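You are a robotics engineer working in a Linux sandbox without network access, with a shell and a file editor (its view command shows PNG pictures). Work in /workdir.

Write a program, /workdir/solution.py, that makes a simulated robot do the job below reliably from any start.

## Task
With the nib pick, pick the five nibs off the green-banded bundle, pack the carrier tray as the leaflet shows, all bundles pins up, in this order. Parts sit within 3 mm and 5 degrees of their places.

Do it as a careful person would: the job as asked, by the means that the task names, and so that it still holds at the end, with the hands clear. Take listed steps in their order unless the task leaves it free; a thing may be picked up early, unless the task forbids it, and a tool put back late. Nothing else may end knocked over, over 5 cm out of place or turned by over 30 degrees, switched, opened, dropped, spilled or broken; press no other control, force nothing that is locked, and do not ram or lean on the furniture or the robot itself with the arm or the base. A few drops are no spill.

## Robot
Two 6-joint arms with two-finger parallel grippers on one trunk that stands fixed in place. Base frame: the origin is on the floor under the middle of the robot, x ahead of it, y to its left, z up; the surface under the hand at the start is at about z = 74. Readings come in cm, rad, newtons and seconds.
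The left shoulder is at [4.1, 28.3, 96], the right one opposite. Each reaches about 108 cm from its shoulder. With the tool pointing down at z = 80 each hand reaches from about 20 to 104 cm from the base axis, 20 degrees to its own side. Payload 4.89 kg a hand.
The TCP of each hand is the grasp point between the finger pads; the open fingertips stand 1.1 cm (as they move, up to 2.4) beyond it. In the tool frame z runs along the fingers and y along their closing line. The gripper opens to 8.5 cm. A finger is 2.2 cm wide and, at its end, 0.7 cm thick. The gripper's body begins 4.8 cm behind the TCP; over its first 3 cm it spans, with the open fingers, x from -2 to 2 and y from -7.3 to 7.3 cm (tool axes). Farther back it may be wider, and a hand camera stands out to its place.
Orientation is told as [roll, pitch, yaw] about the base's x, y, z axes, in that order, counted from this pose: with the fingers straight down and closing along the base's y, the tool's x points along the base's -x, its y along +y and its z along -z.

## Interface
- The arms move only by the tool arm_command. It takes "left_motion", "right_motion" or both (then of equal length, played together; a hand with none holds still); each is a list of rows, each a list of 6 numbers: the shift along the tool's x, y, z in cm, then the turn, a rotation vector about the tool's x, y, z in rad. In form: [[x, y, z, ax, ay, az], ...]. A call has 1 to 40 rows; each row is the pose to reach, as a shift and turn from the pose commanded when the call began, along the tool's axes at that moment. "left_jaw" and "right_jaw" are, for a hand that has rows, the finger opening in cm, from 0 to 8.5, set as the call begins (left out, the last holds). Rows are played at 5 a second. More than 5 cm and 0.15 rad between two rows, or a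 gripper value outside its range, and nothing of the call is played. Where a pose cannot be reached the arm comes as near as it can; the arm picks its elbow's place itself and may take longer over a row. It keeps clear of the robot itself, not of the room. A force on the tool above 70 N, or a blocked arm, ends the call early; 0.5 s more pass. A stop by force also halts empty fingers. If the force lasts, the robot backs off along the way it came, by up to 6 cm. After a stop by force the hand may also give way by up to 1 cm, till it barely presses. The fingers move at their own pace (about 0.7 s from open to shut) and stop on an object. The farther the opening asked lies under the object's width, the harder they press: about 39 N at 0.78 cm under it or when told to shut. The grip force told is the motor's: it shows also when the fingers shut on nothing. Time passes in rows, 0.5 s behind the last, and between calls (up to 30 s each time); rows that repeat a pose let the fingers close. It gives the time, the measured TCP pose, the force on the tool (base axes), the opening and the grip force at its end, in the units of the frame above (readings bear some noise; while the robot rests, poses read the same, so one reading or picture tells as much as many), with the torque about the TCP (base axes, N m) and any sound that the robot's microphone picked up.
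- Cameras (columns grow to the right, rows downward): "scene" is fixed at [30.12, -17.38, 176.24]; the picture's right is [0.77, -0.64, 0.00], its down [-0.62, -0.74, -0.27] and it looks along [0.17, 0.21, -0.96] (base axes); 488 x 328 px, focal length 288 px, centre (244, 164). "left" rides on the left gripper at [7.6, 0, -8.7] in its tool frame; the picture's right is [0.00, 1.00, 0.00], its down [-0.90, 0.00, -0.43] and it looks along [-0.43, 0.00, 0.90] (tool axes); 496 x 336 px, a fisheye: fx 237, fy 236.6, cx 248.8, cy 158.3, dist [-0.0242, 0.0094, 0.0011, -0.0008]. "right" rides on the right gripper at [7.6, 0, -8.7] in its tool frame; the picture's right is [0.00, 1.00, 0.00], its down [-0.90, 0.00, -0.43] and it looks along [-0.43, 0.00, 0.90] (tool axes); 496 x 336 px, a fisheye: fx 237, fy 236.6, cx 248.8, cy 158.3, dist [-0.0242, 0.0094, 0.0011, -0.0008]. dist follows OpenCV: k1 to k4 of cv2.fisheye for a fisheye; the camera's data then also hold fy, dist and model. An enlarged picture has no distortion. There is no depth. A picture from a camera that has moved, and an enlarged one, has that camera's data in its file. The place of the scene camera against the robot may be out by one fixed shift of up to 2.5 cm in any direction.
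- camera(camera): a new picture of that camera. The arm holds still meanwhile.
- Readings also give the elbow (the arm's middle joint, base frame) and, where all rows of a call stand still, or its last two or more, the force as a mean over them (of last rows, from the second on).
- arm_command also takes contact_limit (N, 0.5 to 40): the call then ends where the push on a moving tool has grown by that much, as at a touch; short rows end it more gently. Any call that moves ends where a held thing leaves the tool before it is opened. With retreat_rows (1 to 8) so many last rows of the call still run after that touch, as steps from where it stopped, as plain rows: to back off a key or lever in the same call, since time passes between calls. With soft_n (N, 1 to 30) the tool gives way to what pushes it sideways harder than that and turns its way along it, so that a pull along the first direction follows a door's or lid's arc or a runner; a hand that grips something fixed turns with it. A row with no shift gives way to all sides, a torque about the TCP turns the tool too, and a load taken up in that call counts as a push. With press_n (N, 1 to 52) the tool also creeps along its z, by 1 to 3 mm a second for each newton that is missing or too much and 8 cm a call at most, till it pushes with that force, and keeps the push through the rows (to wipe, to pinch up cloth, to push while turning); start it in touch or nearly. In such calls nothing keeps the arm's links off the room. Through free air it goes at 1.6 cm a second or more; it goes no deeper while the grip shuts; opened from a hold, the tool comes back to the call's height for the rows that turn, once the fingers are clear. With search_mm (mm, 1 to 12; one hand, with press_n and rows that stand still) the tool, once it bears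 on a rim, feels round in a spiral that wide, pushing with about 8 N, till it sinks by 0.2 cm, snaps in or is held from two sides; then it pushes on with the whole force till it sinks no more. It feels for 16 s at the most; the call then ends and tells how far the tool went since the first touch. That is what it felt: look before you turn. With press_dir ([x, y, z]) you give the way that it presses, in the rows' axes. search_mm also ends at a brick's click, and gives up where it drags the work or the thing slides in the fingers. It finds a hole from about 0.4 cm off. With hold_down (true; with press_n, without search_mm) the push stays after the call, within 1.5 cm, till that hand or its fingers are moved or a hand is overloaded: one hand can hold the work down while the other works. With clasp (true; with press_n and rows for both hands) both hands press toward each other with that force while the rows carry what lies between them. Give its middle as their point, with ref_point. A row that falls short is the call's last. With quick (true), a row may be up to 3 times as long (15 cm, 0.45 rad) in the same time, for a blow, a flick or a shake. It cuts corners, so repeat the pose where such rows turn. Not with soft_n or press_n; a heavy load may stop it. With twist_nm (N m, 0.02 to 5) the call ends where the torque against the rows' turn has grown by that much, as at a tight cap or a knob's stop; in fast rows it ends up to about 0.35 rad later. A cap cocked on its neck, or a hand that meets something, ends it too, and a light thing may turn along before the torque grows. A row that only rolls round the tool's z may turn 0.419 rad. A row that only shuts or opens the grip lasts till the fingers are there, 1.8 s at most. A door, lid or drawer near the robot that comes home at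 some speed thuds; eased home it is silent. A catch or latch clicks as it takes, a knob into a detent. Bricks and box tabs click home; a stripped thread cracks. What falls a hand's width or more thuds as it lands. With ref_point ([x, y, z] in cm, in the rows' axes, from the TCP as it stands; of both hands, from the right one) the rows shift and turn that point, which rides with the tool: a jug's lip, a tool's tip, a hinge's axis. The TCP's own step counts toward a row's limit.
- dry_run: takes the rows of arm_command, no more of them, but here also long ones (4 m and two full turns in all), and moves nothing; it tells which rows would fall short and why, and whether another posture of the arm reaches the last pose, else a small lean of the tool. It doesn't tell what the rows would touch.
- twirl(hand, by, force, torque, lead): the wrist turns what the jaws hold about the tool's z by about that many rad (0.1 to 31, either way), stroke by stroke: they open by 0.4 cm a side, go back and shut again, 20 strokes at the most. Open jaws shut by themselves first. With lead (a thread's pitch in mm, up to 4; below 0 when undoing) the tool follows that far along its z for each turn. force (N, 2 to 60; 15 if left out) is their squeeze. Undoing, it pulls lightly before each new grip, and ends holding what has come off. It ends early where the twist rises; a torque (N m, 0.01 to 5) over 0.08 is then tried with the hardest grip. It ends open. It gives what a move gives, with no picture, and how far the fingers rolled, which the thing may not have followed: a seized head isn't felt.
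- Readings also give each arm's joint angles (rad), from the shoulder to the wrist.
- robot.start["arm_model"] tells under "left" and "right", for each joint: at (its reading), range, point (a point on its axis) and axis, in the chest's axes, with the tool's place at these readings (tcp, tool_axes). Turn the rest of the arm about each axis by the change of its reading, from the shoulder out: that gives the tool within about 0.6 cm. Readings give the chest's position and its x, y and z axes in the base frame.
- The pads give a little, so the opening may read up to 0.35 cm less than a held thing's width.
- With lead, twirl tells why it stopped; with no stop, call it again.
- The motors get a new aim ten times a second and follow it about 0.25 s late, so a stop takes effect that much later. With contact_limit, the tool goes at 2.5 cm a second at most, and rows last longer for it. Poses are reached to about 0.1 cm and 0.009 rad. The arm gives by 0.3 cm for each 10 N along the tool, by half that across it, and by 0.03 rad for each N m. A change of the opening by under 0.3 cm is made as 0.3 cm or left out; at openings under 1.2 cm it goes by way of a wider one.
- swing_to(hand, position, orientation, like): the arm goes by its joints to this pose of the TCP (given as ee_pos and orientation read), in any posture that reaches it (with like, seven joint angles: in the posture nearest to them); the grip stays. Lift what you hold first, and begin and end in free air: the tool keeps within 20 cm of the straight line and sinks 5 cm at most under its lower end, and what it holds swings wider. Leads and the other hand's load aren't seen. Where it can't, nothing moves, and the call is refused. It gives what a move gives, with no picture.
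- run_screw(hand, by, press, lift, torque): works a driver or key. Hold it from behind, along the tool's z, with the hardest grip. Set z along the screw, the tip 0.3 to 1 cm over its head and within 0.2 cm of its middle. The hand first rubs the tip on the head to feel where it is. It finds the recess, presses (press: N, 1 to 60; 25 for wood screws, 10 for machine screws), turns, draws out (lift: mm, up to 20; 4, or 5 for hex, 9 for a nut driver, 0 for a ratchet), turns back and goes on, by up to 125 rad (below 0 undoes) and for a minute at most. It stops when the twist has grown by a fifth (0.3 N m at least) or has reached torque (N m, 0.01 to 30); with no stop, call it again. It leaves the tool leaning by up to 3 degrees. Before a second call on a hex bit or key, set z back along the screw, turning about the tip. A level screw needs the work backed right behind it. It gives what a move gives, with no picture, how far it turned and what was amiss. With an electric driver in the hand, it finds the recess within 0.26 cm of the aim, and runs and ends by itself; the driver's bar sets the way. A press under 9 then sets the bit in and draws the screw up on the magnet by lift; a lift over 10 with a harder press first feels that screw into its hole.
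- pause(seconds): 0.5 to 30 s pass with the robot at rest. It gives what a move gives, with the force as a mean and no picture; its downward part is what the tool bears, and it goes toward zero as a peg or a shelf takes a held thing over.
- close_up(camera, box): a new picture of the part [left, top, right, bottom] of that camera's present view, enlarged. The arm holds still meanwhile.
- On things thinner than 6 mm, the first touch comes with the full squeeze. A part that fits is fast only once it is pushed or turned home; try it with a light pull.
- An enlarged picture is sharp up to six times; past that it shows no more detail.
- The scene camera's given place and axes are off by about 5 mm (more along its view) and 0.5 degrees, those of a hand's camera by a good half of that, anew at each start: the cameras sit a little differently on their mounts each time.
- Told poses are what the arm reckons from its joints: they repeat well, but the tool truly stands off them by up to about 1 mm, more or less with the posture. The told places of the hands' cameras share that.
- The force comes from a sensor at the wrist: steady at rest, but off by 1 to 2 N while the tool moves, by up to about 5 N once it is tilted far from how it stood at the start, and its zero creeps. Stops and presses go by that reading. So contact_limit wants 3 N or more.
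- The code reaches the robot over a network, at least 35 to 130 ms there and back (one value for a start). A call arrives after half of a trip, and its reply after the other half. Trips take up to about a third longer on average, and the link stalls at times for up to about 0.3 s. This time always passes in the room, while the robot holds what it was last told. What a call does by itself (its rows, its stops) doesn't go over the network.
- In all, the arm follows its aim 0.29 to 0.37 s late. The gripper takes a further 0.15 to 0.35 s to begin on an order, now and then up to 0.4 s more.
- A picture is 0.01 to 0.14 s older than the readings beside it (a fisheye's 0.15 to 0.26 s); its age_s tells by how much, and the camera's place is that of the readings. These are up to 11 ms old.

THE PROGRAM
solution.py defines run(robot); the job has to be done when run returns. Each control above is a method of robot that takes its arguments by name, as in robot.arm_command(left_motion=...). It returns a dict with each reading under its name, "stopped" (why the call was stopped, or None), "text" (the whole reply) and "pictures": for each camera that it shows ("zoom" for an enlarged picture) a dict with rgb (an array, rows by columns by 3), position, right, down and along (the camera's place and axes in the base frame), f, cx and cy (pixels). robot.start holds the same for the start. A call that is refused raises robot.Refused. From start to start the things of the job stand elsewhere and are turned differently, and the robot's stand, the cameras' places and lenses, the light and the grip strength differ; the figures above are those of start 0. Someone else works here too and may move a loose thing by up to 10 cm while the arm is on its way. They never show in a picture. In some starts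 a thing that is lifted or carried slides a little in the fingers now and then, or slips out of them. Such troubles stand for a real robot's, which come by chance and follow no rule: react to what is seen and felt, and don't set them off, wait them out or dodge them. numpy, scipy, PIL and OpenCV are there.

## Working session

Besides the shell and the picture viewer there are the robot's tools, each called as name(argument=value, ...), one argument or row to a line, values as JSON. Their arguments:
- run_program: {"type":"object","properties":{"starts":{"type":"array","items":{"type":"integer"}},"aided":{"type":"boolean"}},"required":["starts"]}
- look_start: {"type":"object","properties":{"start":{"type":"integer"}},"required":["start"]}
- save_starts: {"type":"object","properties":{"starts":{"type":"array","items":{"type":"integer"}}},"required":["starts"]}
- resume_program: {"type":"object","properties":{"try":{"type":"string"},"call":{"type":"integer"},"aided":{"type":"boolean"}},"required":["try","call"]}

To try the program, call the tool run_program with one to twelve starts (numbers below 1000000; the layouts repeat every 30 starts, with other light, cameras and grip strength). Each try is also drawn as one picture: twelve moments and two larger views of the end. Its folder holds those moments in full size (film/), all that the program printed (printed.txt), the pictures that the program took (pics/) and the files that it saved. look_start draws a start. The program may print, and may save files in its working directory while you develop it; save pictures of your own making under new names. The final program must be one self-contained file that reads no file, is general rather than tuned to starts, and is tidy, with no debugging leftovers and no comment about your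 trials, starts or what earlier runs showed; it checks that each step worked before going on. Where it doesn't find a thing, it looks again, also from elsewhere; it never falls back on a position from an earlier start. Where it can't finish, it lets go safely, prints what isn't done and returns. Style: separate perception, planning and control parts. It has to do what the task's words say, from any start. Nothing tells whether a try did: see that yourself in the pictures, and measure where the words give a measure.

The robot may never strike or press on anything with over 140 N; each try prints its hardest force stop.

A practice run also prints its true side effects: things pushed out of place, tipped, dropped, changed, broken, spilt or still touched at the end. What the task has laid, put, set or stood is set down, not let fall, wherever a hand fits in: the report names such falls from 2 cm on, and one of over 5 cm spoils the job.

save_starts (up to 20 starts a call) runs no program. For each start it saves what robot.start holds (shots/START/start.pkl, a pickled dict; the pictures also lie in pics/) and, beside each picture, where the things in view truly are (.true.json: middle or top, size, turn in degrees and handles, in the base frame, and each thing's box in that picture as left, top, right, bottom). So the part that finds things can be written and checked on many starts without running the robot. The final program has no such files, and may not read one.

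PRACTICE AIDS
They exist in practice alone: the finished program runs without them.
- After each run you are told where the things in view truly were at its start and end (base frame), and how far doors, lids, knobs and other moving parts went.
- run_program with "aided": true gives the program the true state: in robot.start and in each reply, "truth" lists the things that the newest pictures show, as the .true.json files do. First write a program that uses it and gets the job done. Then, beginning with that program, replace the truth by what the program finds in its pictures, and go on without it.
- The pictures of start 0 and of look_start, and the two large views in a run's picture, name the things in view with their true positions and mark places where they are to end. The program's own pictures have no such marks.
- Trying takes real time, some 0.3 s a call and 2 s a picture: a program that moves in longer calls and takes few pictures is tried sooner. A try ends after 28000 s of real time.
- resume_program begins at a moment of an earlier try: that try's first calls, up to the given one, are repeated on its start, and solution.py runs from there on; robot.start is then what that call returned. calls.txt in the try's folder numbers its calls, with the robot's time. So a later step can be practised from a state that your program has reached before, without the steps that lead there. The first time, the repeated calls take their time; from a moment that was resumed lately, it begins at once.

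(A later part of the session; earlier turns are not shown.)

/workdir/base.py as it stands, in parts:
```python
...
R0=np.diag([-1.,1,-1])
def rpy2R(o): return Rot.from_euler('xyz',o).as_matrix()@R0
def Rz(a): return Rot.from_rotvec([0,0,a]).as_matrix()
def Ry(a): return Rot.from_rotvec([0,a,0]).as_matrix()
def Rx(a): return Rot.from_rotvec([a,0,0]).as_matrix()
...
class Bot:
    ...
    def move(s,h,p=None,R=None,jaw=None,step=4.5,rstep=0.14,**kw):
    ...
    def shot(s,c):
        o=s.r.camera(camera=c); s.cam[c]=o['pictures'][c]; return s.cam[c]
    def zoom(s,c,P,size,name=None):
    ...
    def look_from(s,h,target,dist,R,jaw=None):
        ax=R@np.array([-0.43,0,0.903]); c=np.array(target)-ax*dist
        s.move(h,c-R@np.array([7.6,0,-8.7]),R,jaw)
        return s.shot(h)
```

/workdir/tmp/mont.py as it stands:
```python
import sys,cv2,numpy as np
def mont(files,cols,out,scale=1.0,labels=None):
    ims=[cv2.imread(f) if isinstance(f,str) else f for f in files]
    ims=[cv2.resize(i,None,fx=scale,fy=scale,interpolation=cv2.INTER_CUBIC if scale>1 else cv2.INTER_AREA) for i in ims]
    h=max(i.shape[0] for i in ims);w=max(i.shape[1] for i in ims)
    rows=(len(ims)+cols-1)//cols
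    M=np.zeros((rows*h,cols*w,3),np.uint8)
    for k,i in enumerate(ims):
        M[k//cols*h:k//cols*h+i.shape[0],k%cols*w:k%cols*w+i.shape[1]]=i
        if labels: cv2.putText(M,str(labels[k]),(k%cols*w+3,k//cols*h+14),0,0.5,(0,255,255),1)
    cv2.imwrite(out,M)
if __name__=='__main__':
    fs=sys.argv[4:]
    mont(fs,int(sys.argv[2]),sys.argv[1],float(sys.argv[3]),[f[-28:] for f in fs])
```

View /workdir/tmp/a.png

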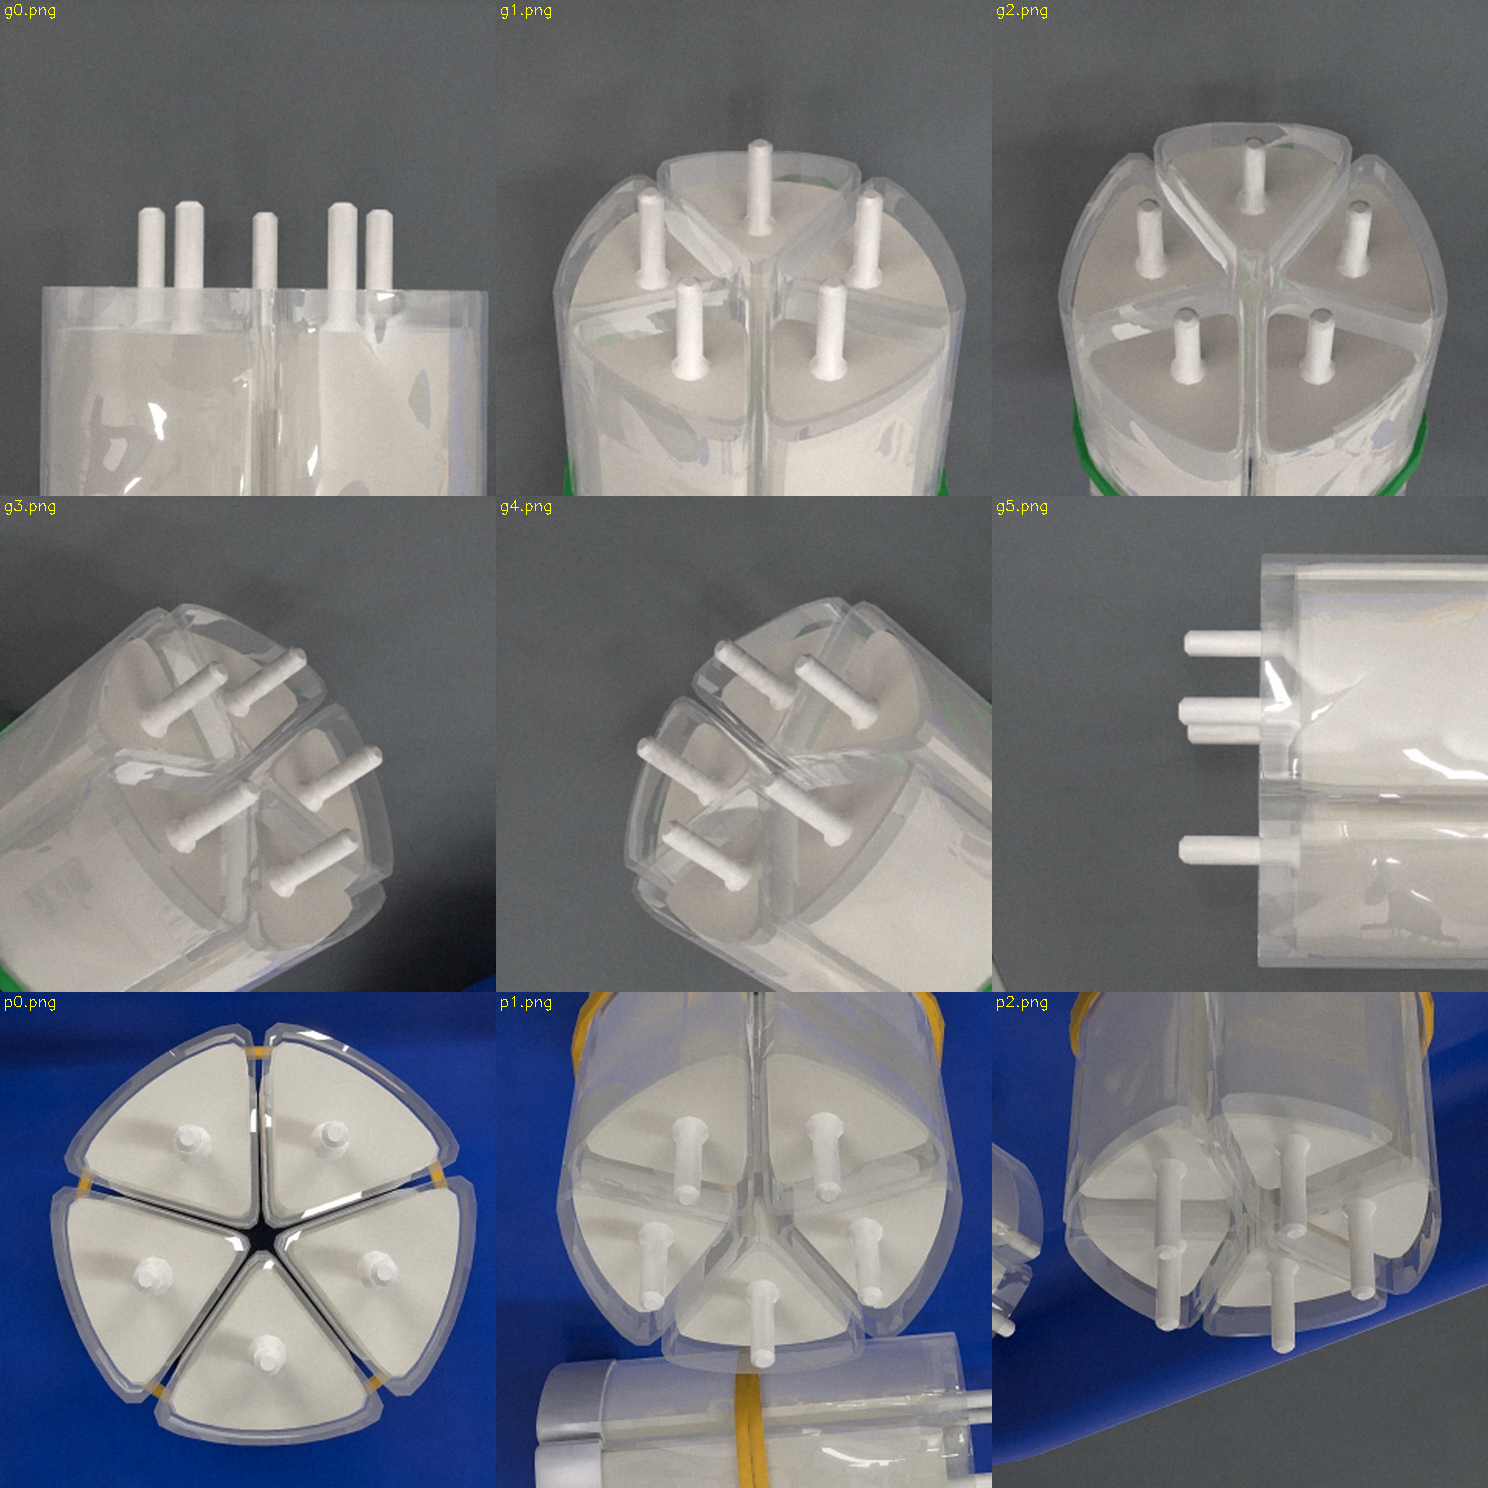

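```bash
cd /workdir; cat base.py > solution.py; cat >> solution.py <<'E'
def run(robot):
    b=Bot(robot)
    a=np.radians(159); ax=np.array([np.cos(a),np.sin(a),0]); c=np.array([46,9,76.])
    top=c-3.4*ax
    b.move('right',[55,-30,105])
    b.move('left',[45,15,105],Rz(1.3)@R0)
    for i,(yaw,t,d) in enumerate([(a,0.45,15),(a,-0.3,17),(a,-0.6,19),(a-0.7,-0.5,19),(a-1.57,0.2,16)]):
        b.look_from('left',top,d,Rz(yaw)@Ry(t)@R0)
        print(b.last['left_ee_pos'],b.last['left_orientation'])
        b.zoom('left',top,70,f'g{i}')
    b.move('left',[55,30,105],R0)
    a=np.radians(97); ax=np.array([np.cos(a),np.sin(a),0]); c=np.array([55.6,-27.8,76.3])
    top=c-3.4*ax
    for i,(yaw,t,d) in enumerate([(a,-0.3,19)]):
        b.look_from('right',top,d,Rz(yaw)@Ry(t)@R0)
        b.zoom('right',top,70,f'p{i}')
E
```

```text
(no output)
```

run_program(
  starts=[0],
)

```text
start 0: the program ran to its end; ended at 23 s after 21 calls; force stops 0; side effects: none; picture: runs/006_start0/film.png
truly, at the start (base frame, cm): nib pick middle [48.0, -6.2, 75.7], turned -90.0 degrees; green-banded bundle middle [46.0, 9.0, 76.0], turned 159.0 degrees; carrier tray middle [70.9, -1.4, 76.2], turned 40.0 degrees; slotted divider middle [66.9, 24.0, 76.3], turned -90.0 degrees; slotted divider middle [70.3, 24.0, 76.3], turned -90.0 degrees; slotted divider middle [73.7, 24.0, 76.3], turned -90.0 degrees; slotted divider middle [77.1, 24.0, 76.3], turned -90.0 degrees; picked tube bundle middle [49.3, 32.6, 76.3], turned -79.0 degrees; picked tube bundle middle [57.0, 33.5, 77.7], turned -44.0 degrees; picked tube bundle middle [50.5, 22.2, 76.3], turned 88.0 degrees; picked tube bundle middle [58.2, 23.1, 76.3], turned -86.0 degrees; picked tube bundle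 middle [47.8, -28.4, 77.7], turned 74.0 degrees; picked tube bundle middle [55.6, -27.8, 76.3], turned 97.0 degrees; picked tube bundle middle [48.5, -38.7, 76.3], turned -83.0 degrees; picked tube bundle middle [56.3, -38.2, 77.7], turned -166.0 degrees; dust hood middle [75.1, -26.3, 77.2], turned -83.0 degrees
truly, at the end (base frame, cm): nib pick middle [48.0, -6.2, 75.7], turned -90.0 degrees; green-banded bundle middle [46.0, 9.0, 76.0], turned 159.0 degrees; carrier tray middle [70.9, -1.4, 76.2], turned 40.0 degrees; slotted divider middle [66.9, 24.0, 76.3], turned -90.0 degrees; slotted divider middle [70.3, 24.0, 76.3], turned -90.0 degrees; slotted divider middle [73.7, 24.0, 76.3], turned -90.0 degrees; slotted divider middle [77.1, 24.0, 76.3], turned -90.0 degrees; picked tube bundle middle [49.3, 32.6, 76.3], turned -79.0 degrees; picked tube bundle middle [57.0, 33.5, 77.7], turned -44.0 degrees; picked tube bundle middle [50.5, 22.2, 76.3], turned 88.0 degrees; picked tube bundle middle [58.2, 23.1, 76.3], turned -86.0 degrees; picked tube bundle middle [47.8, -28.4, 77.7], turned 74.0 degrees; picked tube bundle middle [55.6, -27.8, 76.3], turned 97.0 degrees; picked tube bundle middle [48.5, -38.7, 76.3], turned -83.0 degrees; picked tube bundle middle [56.3, -38.2, 77.7], turned -166.0 degrees; dust hood middle [75.1, -26.3, 77.2], turned -83.0 degrees
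[46.15, 9.48, 82.01] [-0.033, 0.419, 2.637]
[48.4, 8.48, 83.23] [-0.021, 0.04, 2.634]
[51.32, 7.12, 84.63] [-0.01, -0.259, 2.625]
[48.27, 5.26, 84.44] [-0.242, -0.241, 2.019]
[48.18, 10.74, 81.84] [-0.347, 0.166, 1.002]
```

```bash
cd /workdir/runs/006_start0; python3 ../../tmp/mont.py ../../tmp/a.png 3 1 g?.png p?.png
```

```text
(no output)
```

View /workdir/tmp/a.png

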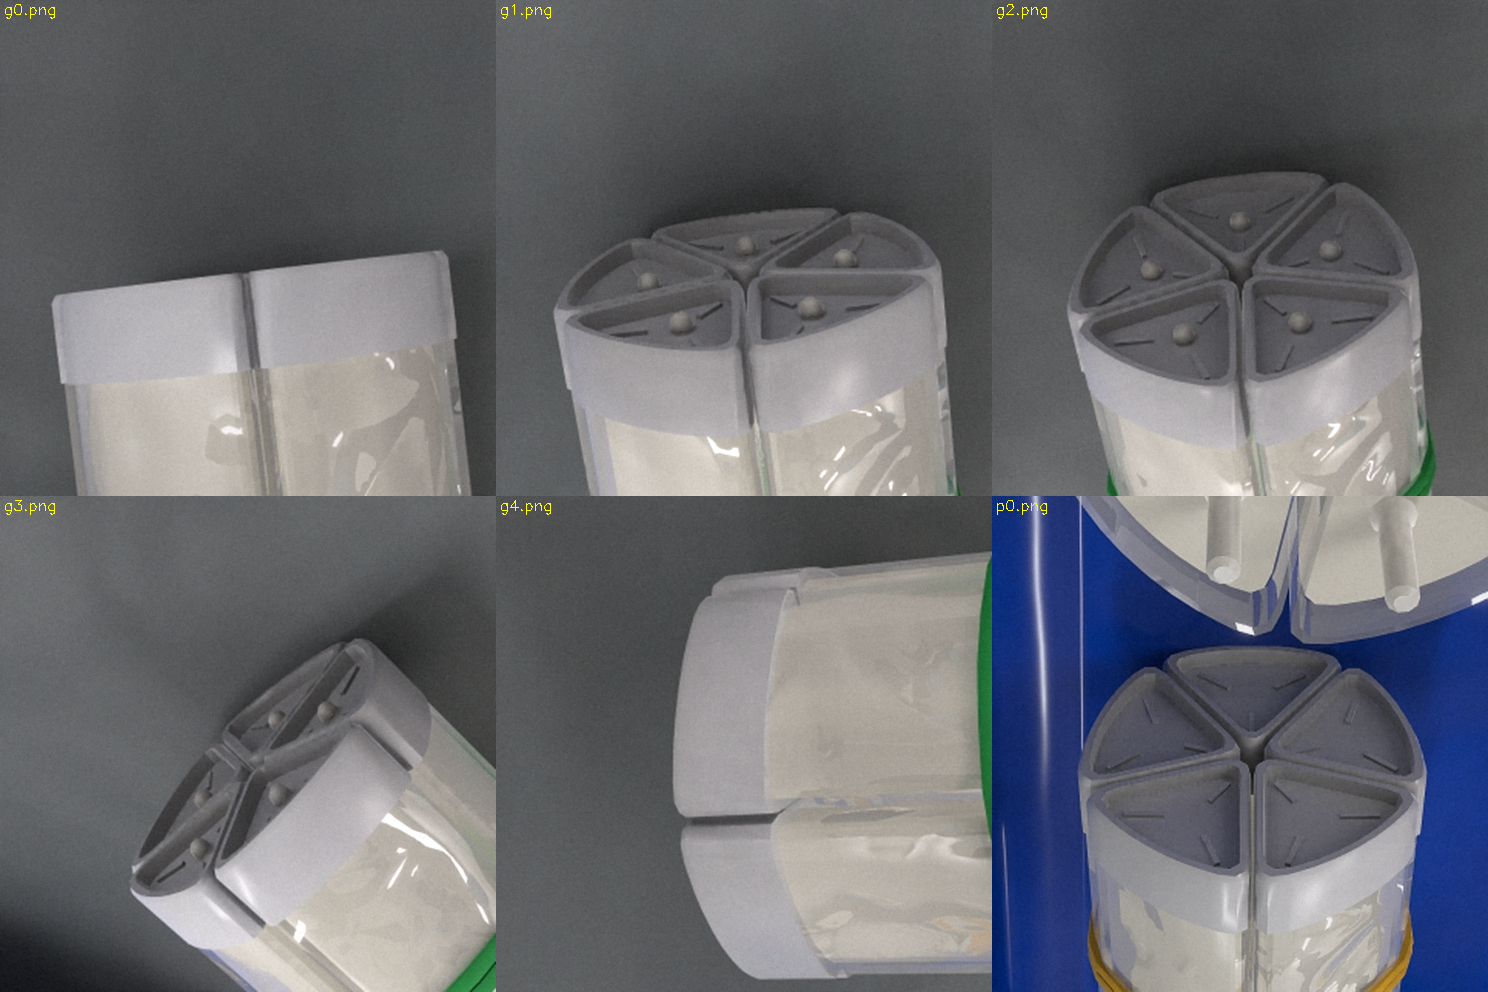

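```bash
cd /workdir
python3 - <<'E'
import pickle,numpy as np,cv2
from base import *
np.set_printoptions(precision=3,suppress=True,linewidth=150)
for s in [0,30,60,1,31,2,32,3,4,5,6,7,8,15,45,75]:
    d=pickle.load(open(f'shots/{s}/start.pkl','rb'))
    out=[]
    for h in('left','right'):
        c=d['pictures'][h];R=rpy2R(d[h+'_orientation']);p=np.array(d[h+'_ee_pos'])
        out+=[R.T@(c['position']-p),R.T@c['along'],c['f'],c['cx'],c['cy'],c['rgb'].shape[:2]]
    print(s,*out, d['pictures']['scene']['f'])
import sys; sys.path.insert(0,'tmp')
from mont import mont
mont([pickle.load(open(f'shots/{s}/start.pkl','rb'))['pictures'][h]['rgb'][...,::-1] for h in('left','right') for s in (0,30,60)],3,'tmp/a.png')
E
```

```text
0 [ 7.48 -0.02 -8.76] [-0.43   0.002  0.903] 237.0 248.8 158.3 (336, 496) [ 7.74  -0.048 -8.69 ] [-0.43   0.001  0.903] 237.0 248.8 158.3 (336, 496) 288.5
30 [ 7.5   -0.032 -8.76 ] [-0.43   0.     0.903] 237.0 248.8 158.3 (336, 496) [ 7.717 -0.035 -8.695] [-0.43   0.     0.903] 237.0 248.8 158.3 (336, 496) 363.9
60 [ 7.47  -0.015 -8.73 ] [-0.431 -0.001  0.903] 237.0 248.8 158.3 (336, 496) [ 7.69 -0.04 -8.67] [-0.43  -0.     0.903] 237.0 248.8 158.3 (336, 496) 293.5
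1 [ 7.458 -0.012 -8.775] [-0.431  0.001  0.902] 237.0 248.8 158.3 (336, 496) [ 7.75  -0.055 -8.66 ] [-0.431 -0.     0.903] 237.0 248.8 158.3 (336, 496) 422.6
31 [ 7.47   0.008 -8.75 ] [-0.431 -0.001  0.902] 237.0 248.8 158.3 (336, 496) [ 7.72 -0.02 -8.67] [-0.432 -0.     0.902] 237.0 248.8 158.3 (336, 496) 450.6
2 [ 7.5   0.   -8.75] [-0.432 -0.     0.902] 237.0 248.8 158.3 (336, 496) [ 7.7  -0.03 -8.7 ] [-0.432 -0.     0.902] 237.0 248.8 158.3 (336, 496) 402.1
32 [ 7.468 -0.03  -8.745] [-0.431  0.001  0.902] 237.0 248.8 158.3 (336, 496) [ 7.73 -0.06 -8.64] [-0.43  -0.001  0.903] 237.0 248.8 158.3 (336, 496) 367.1
3 [ 7.47 -0.01 -8.78] [-0.432  0.     0.902] 237.0 248.8 158.3 (336, 496) [ 7.73  -0.075 -8.65 ] [-0.433  0.001  0.902] 237.0 248.8 158.3 (336, 496) 333.8
4 [ 7.49  -0.035 -8.74 ] [-0.432  0.     0.902] 237.0 248.8 158.3 (336, 496) [ 7.72 -0.06 -8.67] [-0.431  0.001  0.902] 237.0 248.8 158.3 (336, 496) 356.8
5 [ 7.51  0.   -8.79] [-0.431 -0.001  0.902] 237.0 248.8 158.3 (336, 496) [ 7.75  -0.052 -8.64 ] [-0.431 -0.001  0.902] 237.0 248.8 158.3 (336, 496) 326.2
6 [ 7.492 -0.048 -8.765] [-0.431  0.002  0.902] 237.0 248.8 158.3 (336, 496) [ 7.7  -0.04 -8.68] [-0.431  0.001  0.902] 237.0 248.8 158.3 (336, 496) 341.4
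7 [ 7.49  0.01 -8.77] [-0.429 -0.001  0.903] 237.0 248.8 158.3 (336, 496) [ 7.683 -0.04  -8.695] [-0.428  0.001  0.904] 237.0 248.8 158.3 (336, 496) 307.7
8 [ 7.48  -0.013 -8.77 ] [-0.43  -0.001  0.903] 237.0 248.8 158.3 (336, 496) [ 7.71 -0.03 -8.67] [-0.43  -0.002  0.903] 237.0 248.8 158.3 (336, 496) 269.0
15 [ 7.472 -0.02  -8.775] [-0.431 -0.001  0.902] 237.0 248.8 158.3 (336, 496) [ 7.69 -0.05 -8.69] [-0.431 -0.001  0.902] 237.0 248.8 158.3 (336, 496) 296.5
45 [ 7.49  0.   -8.76] [-0.429  0.001  0.903] 237.0 248.8 158.3 (336, 496) [ 7.713 -0.065 -8.675] [-0.429  0.002  0.903] 237.0 248.8 158.3 (336, 496) 302.4
75 [ 7.45 -0.04 -8.75] [-0.43   0.     0.903] 237.0 248.8 158.3 (336, 496) [ 7.73  -0.035 -8.67 ] [-0.431  0.     0.902] 237.0 248.8 158.3 (336, 496) 317.6
```

View /workdir/tmp/a.png

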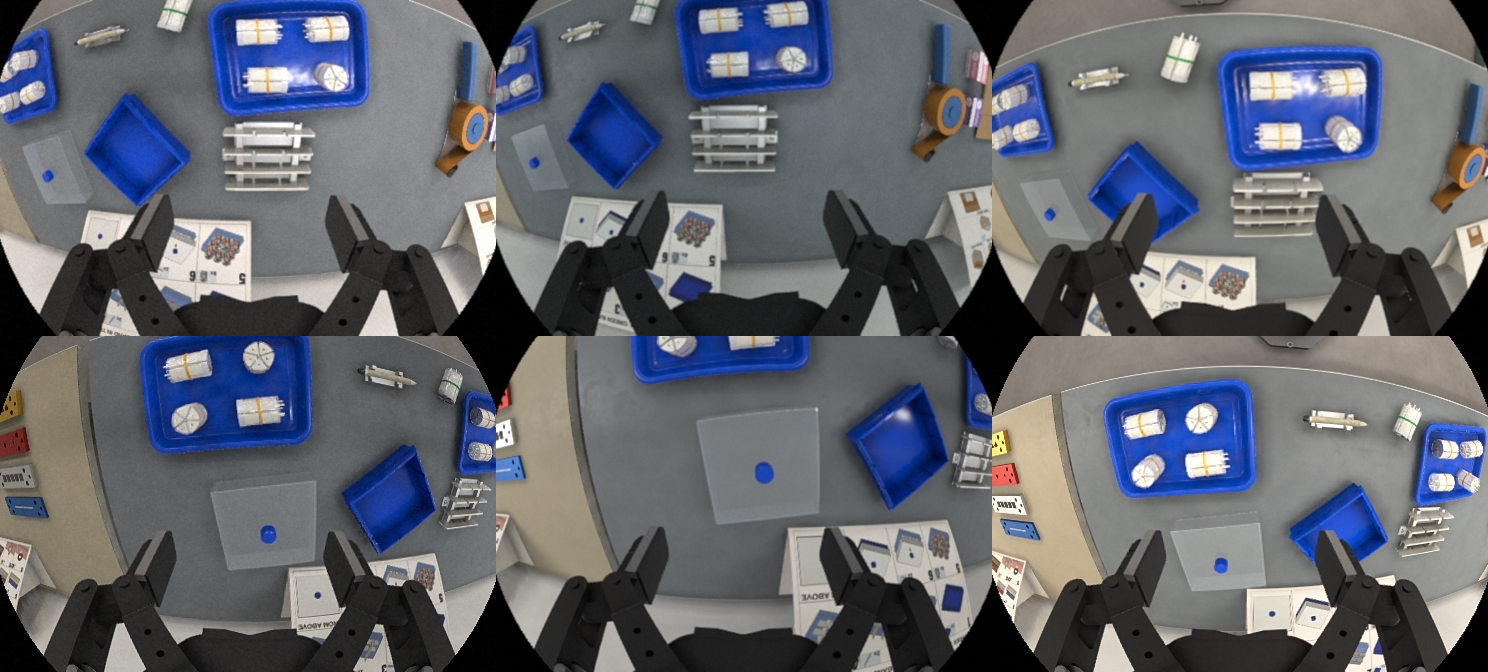

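```bash
cd /workdir; cat base.py > solution.py; cat >> solution.py <<'E'
def run(robot):
    b=Bot(robot); np.set_printoptions(precision=3,suppress=True,linewidth=150)
    D=[]
    for h,o in (('left','right'),('right','left')):
        b.move(o,[45,40 if o=='left' else -40,108],R0)
        for i,(yaw,t,r,d,T) in enumerate([(0,0,0,30,[71,-1.4,76]),(1.2,0,0,30,[71,-1.4,76]),(2.0,0,0,30,[71,-1.4,76]),(0.7,0.44,0,30,[71,-1.4,76]),(0.7,-0.3,0,30,[71,-1.4,76]),(0,0,.5,30,[71,-1.4,76]),(0,0,-.5,30,[71,-1.4,76]),(-0.87,0,0,26,[71,-1.4,76]),(-2.0,0,0,30,[71,-1.4,76]),(0,0,0,40,[76,-1.4,76]),(0,0,0,30,[71,8,76]),(0,0,0,30,[71,-11,76])]):
            R=Rz(yaw)@Ry(t)@Rx(r)@R0
            ax=R@np.array([-0.43,0,0.903]); c=np.array(T)-ax*d
            a=b.move(h,c-R@np.array([7.6,0,-8.7]),R)
            def err(a): return np.r_[np.array(a[h+'_ee_pos'])-b.p[h],Rot.from_matrix(rpy2R(a[h+'_orientation'])@b.R[h].T).as_rotvec()]
            a2=robot.pause(seconds=0.5); a3=robot.pause(seconds=1.0)
            print(h,i,err(a),err(a2),err(a3))
            c=b.shot(h)
            z,oo=b.zoom(h,[71,-1.4,76],200,f'{h}{i}')
            D.append(dict(h=h,read={k:v for k,v in a3.items() if k!='pictures'},full=c,zoom=z,cmd=(b.p[h],b.R[h])))
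    print(oo.keys())
    pickle.dump(D,open('D.pkl','wb'))
E
```

```text
(no output)
```

run_program(
  starts=[0],
)

```text
start 0: the program ran to its end; ended at 135 s after 122 calls; force stops 0; side effects: none; picture: runs/007_start0/film.png
truly, at the start (base frame, cm): nib pick middle [48.0, -6.2, 75.7], turned -90.0 degrees; green-banded bundle middle [46.0, 9.0, 76.0], turned 159.0 degrees; carrier tray middle [70.9, -1.4, 76.2], turned 40.0 degrees; slotted divider middle [66.9, 24.0, 76.3], turned -90.0 degrees; slotted divider middle [70.3, 24.0, 76.3], turned -90.0 degrees; slotted divider middle [73.7, 24.0, 76.3], turned -90.0 degrees; slotted divider middle [77.1, 24.0, 76.3], turned -90.0 degrees; picked tube bundle middle [49.3, 32.6, 76.3], turned -79.0 degrees; picked tube bundle middle [57.0, 33.5, 77.7], turned -44.0 degrees; picked tube bundle middle [50.5, 22.2, 76.3], turned 88.0 degrees; picked tube bundle middle [58.2, 23.1, 76.3], turned -86.0 degrees; picked tube bundle middle [47.8, -28.4, 77.7], turned 74.0 degrees; picked tube bundle middle [55.6, -27.8, 76.3], turned 97.0 degrees; picked tube bundle middle [48.5, -38.7, 76.3], turned -83.0 degrees; picked tube bundle middle [56.3, -38.2, 77.7], turned -166.0 degrees; dust hood middle [75.1, -26.3, 77.2], turned -83.0 degrees
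truly, at the end (base frame, cm): nib pick middle [48.0, -6.2, 75.7], turned -90.0 degrees; green-banded bundle middle [46.0, 9.0, 76.0], turned 159.0 degrees; carrier tray middle [70.9, -1.4, 76.2], turned 40.0 degrees; slotted divider middle [66.9, 24.0, 76.3], turned -90.0 degrees; slotted divider middle [70.3, 24.0, 76.3], turned -90.0 degrees; slotted divider middle [73.7, 24.0, 76.3], turned -90.0 degrees; slotted divider middle [77.1, 24.0, 76.3], turned -90.0 degrees; picked tube bundle middle [49.3, 32.6, 76.3], turned -79.0 degrees; picked tube bundle middle [57.0, 33.5, 77.7], turned -44.0 degrees; picked tube bundle middle [50.5, 22.2, 76.3], turned 88.0 degrees; picked tube bundle middle [58.2, 23.1, 76.3], turned -86.0 degrees; picked tube bundle middle [47.8, -28.4, 77.7], turned 74.0 degrees; picked tube bundle middle [55.6, -27.8, 76.3], turned 97.0 degrees; picked tube bundle middle [48.5, -38.7, 76.3], turned -83.0 degrees; picked tube bundle middle [56.3, -38.2, 77.7], turned -166.0 degrees; dust hood middle [75.1, -26.3, 77.2], turned -83.0 degrees
 0.041  0.003  0.004  0.004]
left 7 [ 0.018  0.014 -0.018 -0.001  0.002  0.003] [-0.012  0.014  0.002  0.001 -0.001 -0.001] [-0.012  0.014  0.012  0.001 -0.001 -0.001]
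left 8 [ 0.034  0.051  0.    -0.002  0.001 -0.   ] [ 0.024  0.061  0.02  -0.002  0.001 -0.   ] [ 0.024  0.061  0.02  -0.002  0.001 -0.   ]
left 9 [ 0.01  -0.01  -0.01   0.002 -0.002  0.   ] [ 0.02   0.    -0.01   0.002 -0.003  0.   ] [ 0.02   0.    -0.02   0.002 -0.003  0.   ]
left 10 [-0.07   0.08   0.03   0.    -0.002  0.   ] [-0.06   0.07   0.06   0.002 -0.003  0.   ] [-0.06   0.07   0.06   0.002 -0.003  0.   ]
left 11 [ 0.03   0.01  -0.08   0.004 -0.002  0.   ] [ 0.04   0.03  -0.04   0.002 -0.003  0.   ] [ 0.04   0.03  -0.04   0.002 -0.003  0.   ]
right 0 [-0.03   0.05   0.02  -0.002  0.002 -0.002] [-0.02   0.01   0.05   0.     0.    -0.002] [-0.02   0.01   0.04   0.     0.    -0.002]
right 1 [-0.01  -0.03   0.02   0.004  0.004 -0.001] [-0.01  -0.04   0.03   0.001  0.003 -0.003] [-0.01  -0.04   0.02   0.001  0.003 -0.003]
right 2 [-0.066  0.009 -0.02   0.001  0.003 -0.002] [-0.086  0.009  0.     0.     0.    -0.002] [-0.086  0.009  0.     0.     0.    -0.002]
right 3 [-0.183 -0.847 -0.086  0.051 -0.016  0.127] [-0.193 -0.857 -0.096  0.051 -0.016  0.127] [-0.193 -0.857 -0.086  0.051 -0.016  0.127]
right 4 [ 1.059 -1.907 -0.672  0.048 -0.019  0.129] [ 1.069 -1.887 -0.712  0.048 -0.016  0.13 ] [ 1.069 -1.887 -0.702  0.048 -0.016  0.13 ]
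right 5 [ 1.33  -1.533 -0.819  0.049 -0.018  0.129] [ 1.28  -1.503 -0.789  0.049 -0.018  0.131] [ 1.28  -1.503 -0.799  0.049 -0.018  0.131]
right 6 [-0.99  -1.687  0.101  0.051 -0.014  0.129] [-0.97  -1.737  0.071  0.053 -0.012  0.129] [-0.97  -1.737  0.071  0.053 -0.012  0.129]
right 7 [-0.232 -1.226 -0.178  0.048 -0.012  0.131] [-0.242 -1.206 -0.188  0.048 -0.012  0.133] [-0.242 -1.216 -0.188  0.048 -0.012  0.133]
right 8 [-0.556 -0.829 -0.01   0.05  -0.019  0.129] [-0.566 -0.819  0.     0.05  -0.019  0.128] [-0.576 -0.819 -0.01   0.05  -0.019  0.128]
right 9 [-0.01  -2.12  -0.37   0.052 -0.015  0.129] [ 0.01  -2.11  -0.38   0.052 -0.014  0.128] [ 0.01  -2.11  -0.37   0.052 -0.014  0.128]
right 10 [-1.09  -1.78   0.13   0.05  -0.014  0.128] [-1.09  -1.82   0.14   0.051 -0.014  0.127] [-1.09  -1.82   0.14   0.051 -0.014  0.127]
right 11 [ 1.35  -1.59  -0.79   0.053 -0.015  0.127] [ 1.35  -1.59  -0.8    0.051 -0.015  0.127] [ 1.35  -1.59  -0.8    0.051 -0.015  0.127]
dict_keys(['stopped', 'text', '1.95 times; it has an f, cx and cy of its own', 'pictures'])
```

```bash
cd /workdir; head -8 runs/007_start0/printed.txt; python3 - <<'E'
import pickle
D=pickle.load(open('runs/007_start0/D.pkl','rb'))
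for i in (13,14,15,16): print(D[i]['read']['right_joint angles'],D[i]['read']['right_ee_pos'],D[i]['read']['left_ee_pos'])
import sys; sys.path.insert(0,'tmp')
from mont import mont
mont([D[i]['zoom']['rgb'][...,::-1] for i in (0,3,4,7)],2,'tmp/a.png',1.5)
E
```

```text
left 0 [-0.01  -0.02  -0.06   0.003  0.     0.   ] [ 0.    0.04 -0.06  0.    0.    0.  ] [ 0.    0.04 -0.06  0.    0.    0.  ]
left 1 [ 0.01   0.06  -0.05   0.004  0.004 -0.001] [ 0.01   0.07  -0.04   0.003  0.003 -0.001] [ 0.01   0.07  -0.04   0.003  0.003 -0.001]
left 2 [-0.016  0.039 -0.02  -0.     0.005  0.   ] [-0.026  0.029 -0.01  -0.     0.005 -0.002] [-0.016  0.029 -0.01  -0.     0.005 -0.002]
left 3 [0.007 0.023 0.024 0.001 0.001 0.002] [-0.003  0.003 -0.016  0.001  0.003  0.002] [-0.003  0.003 -0.016  0.001  0.003  0.002]
left 4 [ 0.029  0.023 -0.052  0.001 -0.002  0.   ] [ 0.029  0.023 -0.042  0.001 -0.002  0.   ] [ 0.029  0.023 -0.042  0.001 -0.002  0.   ]
left 5 [ 0.     0.047 -0.009 -0.004 -0.     0.001] [ 0.02   0.057 -0.019 -0.004 -0.     0.003] [ 0.02   0.057 -0.019 -0.004 -0.     0.003]
left 6 [ 0.02  -0.007  0.031  0.001  0.002  0.003] [ 0.03  -0.017  0.031  0.003  0.004  0.004] [ 0.03  -0.017  0.041  0.003  0.004  0.004]
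left 7 [ 0.018  0.014 -0.018 -0.001  0.002  0.003] [-0.012  0.014  0.002  0.001 -0.001 -0.001] [-0.012  0.014  0.012  0.001 -0.001 -0.001]
[0.326, 0.602, 0.0, 1.292, 1.89, 1.567, -0.871] [69.07, -6.38, 94.41] [44.98, 40.02, 108.05]
[0.312, 0.689, 0.0, 1.145, 1.834, 1.571, -1.686] [73.12, -6.21, 94.39] [44.98, 40.02, 108.05]
[0.426, 1.225, 0.0, 0.077, 0.929, 1.698, -0.384] [73.13, -0.3, 94.81] [44.98, 40.02, 108.05]
[0.22, 0.398, 0.0, 1.827, 2.498, 1.36, -0.576] [64.04, -10.05, 91.3] [44.98, 40.03, 108.05]
```

View /workdir/tmp/a.png

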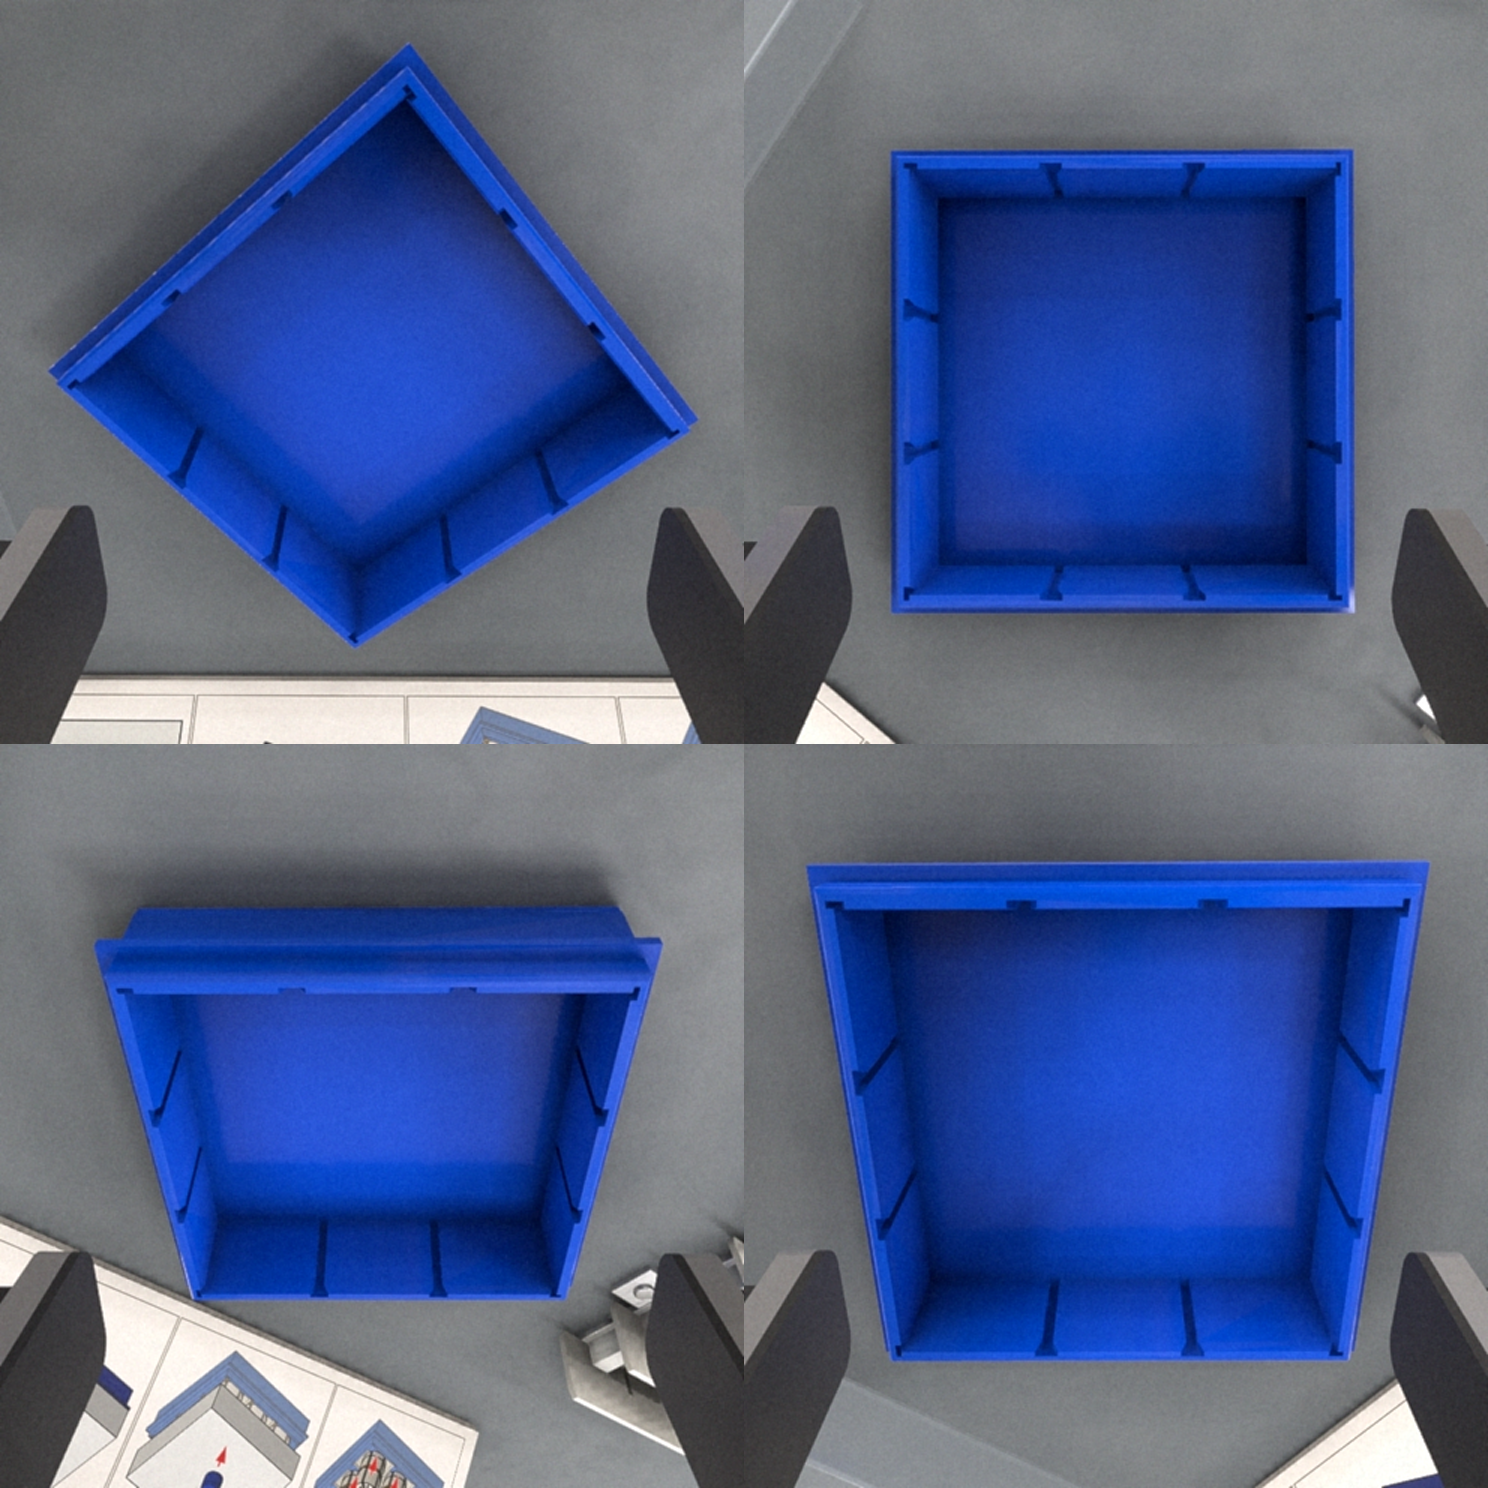

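```bash
cd /workdir; cat > tmp/cal0.py <<'E'
import pickle,numpy as np,cv2,sys
sys.path.insert(0,'/workdir')
from base import *
from scipy.optimize import least_squares
from scipy.ndimage import map_coordinates, gaussian_filter1d
np.set_printoptions(precision=4,suppress=True,linewidth=170)
D=pickle.load(open('runs/007_start0/D.pkl','rb'))
for d in D[:0]:
    h=d['h'];R=rpy2R(d['read'][h+'_orientation']);p=np.array(d['read'][h+'_ee_pos']);c=d['zoom']
    print(R.T@(c['position']-p),R.T@c['along'],R.T@c['right'],c['position']-d['full']['position'])
def cam(c,m):
    M=np.c_[c['right'],c['down'],c['along']]; u,_,v=np.linalg.svd(M); M=u@v
    return c['position']+M@m[:3], M@Rot.from_rotvec(m[3:]).as_matrix()
def proj(c,m,P):
    C,M=cam(c,m); q=(P-C)@M
    return np.c_[c['cx']+c['f']*q[:,0]/q[:,2],c['cy']+c['f']*q[:,1]/q[:,2]]-0.5
def boxes(g): # a, top, b, f0, f1, a0
    return [(g[5],0,g[3]),(g[0],g[4],g[1]),(g[2],g[3],g[4])]
SG=np.array([[1,1],[-1,1],[-1,-1],[1,-1]])
def corners(g):
    return np.array([[[*(s*a),z] for z in(z0,z1) for s in SG] for a,z0,z1 in boxes(g)])
def world(t,P): return P@Rz(t[3]).T+t[:3]
def measure(c,m,t,g,L):
    K=corners(g); U=[proj(c,m,world(t,k)) for k in K]
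    hulls=[cv2.convexHull(u.astype(np.float32),returnPoints=False)[:,0] for u in U]
    im=c['rgb'].astype(np.float32); ch=im[...,2]-im[...,0]
    out=[]
    for b,hl in enumerate(hulls):
        cen=U[b].mean(0)
        for i,j in zip(hl,np.roll(hl,-1)):
            ln=np.linalg.norm(U[b][i]-U[b][j]); n=int(ln/6)
            if n<2: continue
            s=(np.arange(n)+.5)/n
            uv=proj(c,m,world(t,K[b,i]*(1-s[:,None])+K[b,j]*s[:,None]))
            e=(U[b][j]-U[b][i])/ln; nr=np.array([e[1],-e[0]]); nr*=np.sign(nr@(U[b][i]-cen))
            for ss,u in zip(s,uv):
                if any(cv2.pointPolygonTest(U[o][hulls[o]].astype(np.float32),tuple(map(float,u)),True)>-1.5 for o in range(3) if o!=b): continue
                k=np.arange(-L-2,L+2.1,.5); pts=u+k[:,None]*nr
                if pts.min()<2 or pts.max()>493: continue
                pr=np.mean([map_coordinates(ch,(pts+e*w).T[::-1],order=1) for w in(-2,-1,0,1,2)],0)
                gr=-gaussian_filter1d(pr,1.5,order=1)
                ok=np.where((gr[1:-1]>gr[:-2])&(gr[1:-1]>=gr[2:])&(gr[1:-1]>4))[0]+1
                ok=[q for q in ok if pr[min(q+6,len(pr)-1)]<20]
                if not ok: continue
                q=ok[-1]; dd=.5*(gr[q-1]-gr[q+1])/(gr[q-1]-2*gr[q]+gr[q+1])
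                out.append((b,i,j,ss,*(u+nr*(k[q]+.5*dd)),*nr))
    return np.array(out)
def res(c,m,t,g,o):
    K=corners(g); b,i,j=o[:,:3].astype(int).T; s=o[:,3:4]
    return ((proj(c,m,world(t,K[b,i]*(1-s)+K[b,j]*s))-o[:,4:6])*o[:,6:8]).sum(1)
if __name__=='__main__':
  for h in('left','right'):
    V=[d['zoom'] for d in D if d['h']==h]
    x=np.r_[np.zeros(6),70.9,-1.4,74,np.radians(40),7.9,4.4,8.4,3.0,3.3,7.9]
    for L in(14,8,4,3,2):
        O=[measure(c,x[:6],x[6:10],x[10:],L) for c in V]
        f=lambda x:np.concatenate([res(c,x[:6],x[6:10],x[10:],o) for c,o in zip(V,O)])
        x=least_squares(f,x,loss='soft_l1',f_scale=.4).x
    print(h,x,np.median(abs(f(x))))
    # per view residual pose
    for c,o in zip(V,O):
        y=least_squares(lambda t:res(c,x[:6],t,x[10:],o),x[6:10],loss='soft_l1',f_scale=.4)
        print(len(o),y.x-x[6:10],np.median(abs(y.fun)).round(3))
    # geometry with free cameras
    n=len(V)
    f=lambda y:np.concatenate([res(c,y[6+6*k:12+6*k],x[6:10],y[:6],o) for k,(c,o) in enumerate(zip(V,O))]+[[(y[2]-8.4)*1000]])
    y=least_squares(f,np.r_[x[10:],np.tile(x[:6],n)],loss='soft_l1',f_scale=.4)
    print(y.x[:6],np.median(abs(y.fun)))
E
python3 tmp/cal0.py;python3 - <<'E'
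import pickle
from base import *
np.set_printoptions(precision=4,suppress=True,linewidth=170)
D=pickle.load(open('runs/007_start0/D.pkl','rb'))
for d in D[:6]:
    h=d['h'];R=rpy2R(d['read'][h+'_orientation']);p=np.array(d['read'][h+'_ee_pos']);c=d['zoom']
    print(R.T@(c['position']-p),R.T@c['along'],R.T@c['right'],c['position']-d['full']['position'])
E
```

```text
left [ 0.1386 -0.1768 -0.2161  0.0057 -0.0104 -0.0022 70.9399 -1.3612 74.0467  0.7048  7.8545  4.3354  8.4006  2.8375  3.2257  7.9442] 0.1608980311133143
194 [ 0.0008 -0.0073  0.0144 -0.0003] 0.055
153 [-0.0077 -0.0191  0.0228 -0.0007] 0.096
104 [-0.0202  0.0295 -0.0299  0.0004] 0.122
204 [ 0.0055 -0.0013 -0.0026  0.0011] 0.085
179 [-0.0164  0.0078 -0.0084 -0.0003] 0.148
150 [ 0.0195  0.0055  0.0154 -0.0002] 0.057
150 [0.0045 0.0044 0.005  0.0001] 0.041
228 [-0.0081 -0.0116  0.0015 -0.0003] 0.124
105 [-0.0133  0.0024 -0.0645  0.0003] 0.082
82 [ 0.0056  0.0033  0.0131 -0.0001] 0.052
124 [-0.0165  0.0158  0.0047 -0.0006] 0.04
157 [ 0.005   0.0438 -0.0716 -0.0001] 0.168
[7.9077 4.3468 8.4    2.7436 3.3246 7.9821] 0.06166425176205742
right [ 0.0398 -0.0779 -0.5435 -0.0007 -0.0057 -0.0026 70.8475 -1.4207 74.1     0.7043  7.8436  4.3703  8.4125  2.8723  3.2392  7.9386] 0.12552653545893988
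193 [-0.0084  0.0002  0.0046 -0.0001] 0.037
150 [-0.0061  0.0053 -0.0064 -0.0005] 0.058
102 [-0.0222  0.0168 -0.0051  0.0004] 0.058
204 [ 0.005  -0.0014  0.0181  0.0002] 0.054
182 [-0.0083 -0.0009  0.0033 -0.0001] 0.07
186 [-0.0081 -0.0079  0.0009 -0.0006] 0.051
147 [0.0159 0.0045 0.0243 0.0005] 0.055
174 [ 0.0122  0.0069 -0.0047  0.0005] 0.088
152 [-0.0046  0.0051 -0.0251  0.0004] 0.051
109 [ 0.0041  0.0263 -0.0912  0.    ] 0.045
123 [ 0.0088 -0.0149 -0.0029 -0.0002] 0.053
161 [-0.0013 -0.0087 -0.0003  0.0004] 0.052
[7.8497 4.322  8.4    2.8127 3.2507 7.9504] 0.04774481634578076
[ 7.5  -0.05 -8.79] [-0.431   0.0017  0.9024] [ 0.0009  1.     -0.0015] [0. 0. 0.]
[ 7.4872 -0.0147 -8.7551] [-0.4302 -0.0001  0.9028] [-0.0004  1.      0.    ] [0. 0. 0.]
[ 7.4434 -0.0537 -8.7653] [-0.4312 -0.0002  0.9023] [0.0006 0.9999 0.0007] [0. 0. 0.]
[ 7.4833 -0.0167 -8.7721] [-0.4321  0.0012  0.9019] [ 0.0006  0.9999 -0.001 ] [0. 0. 0.]
[ 7.4768 -0.0114 -8.7812] [-0.4309  0.0005  0.9024] [ 0.0002  1.     -0.0005] [0. 0. 0.]
[ 7.4526 -0.0049 -8.7691] [-0.4303  0.0014  0.9026] [ 0.0015  1.     -0.0009] [0. 0. 0.]
```

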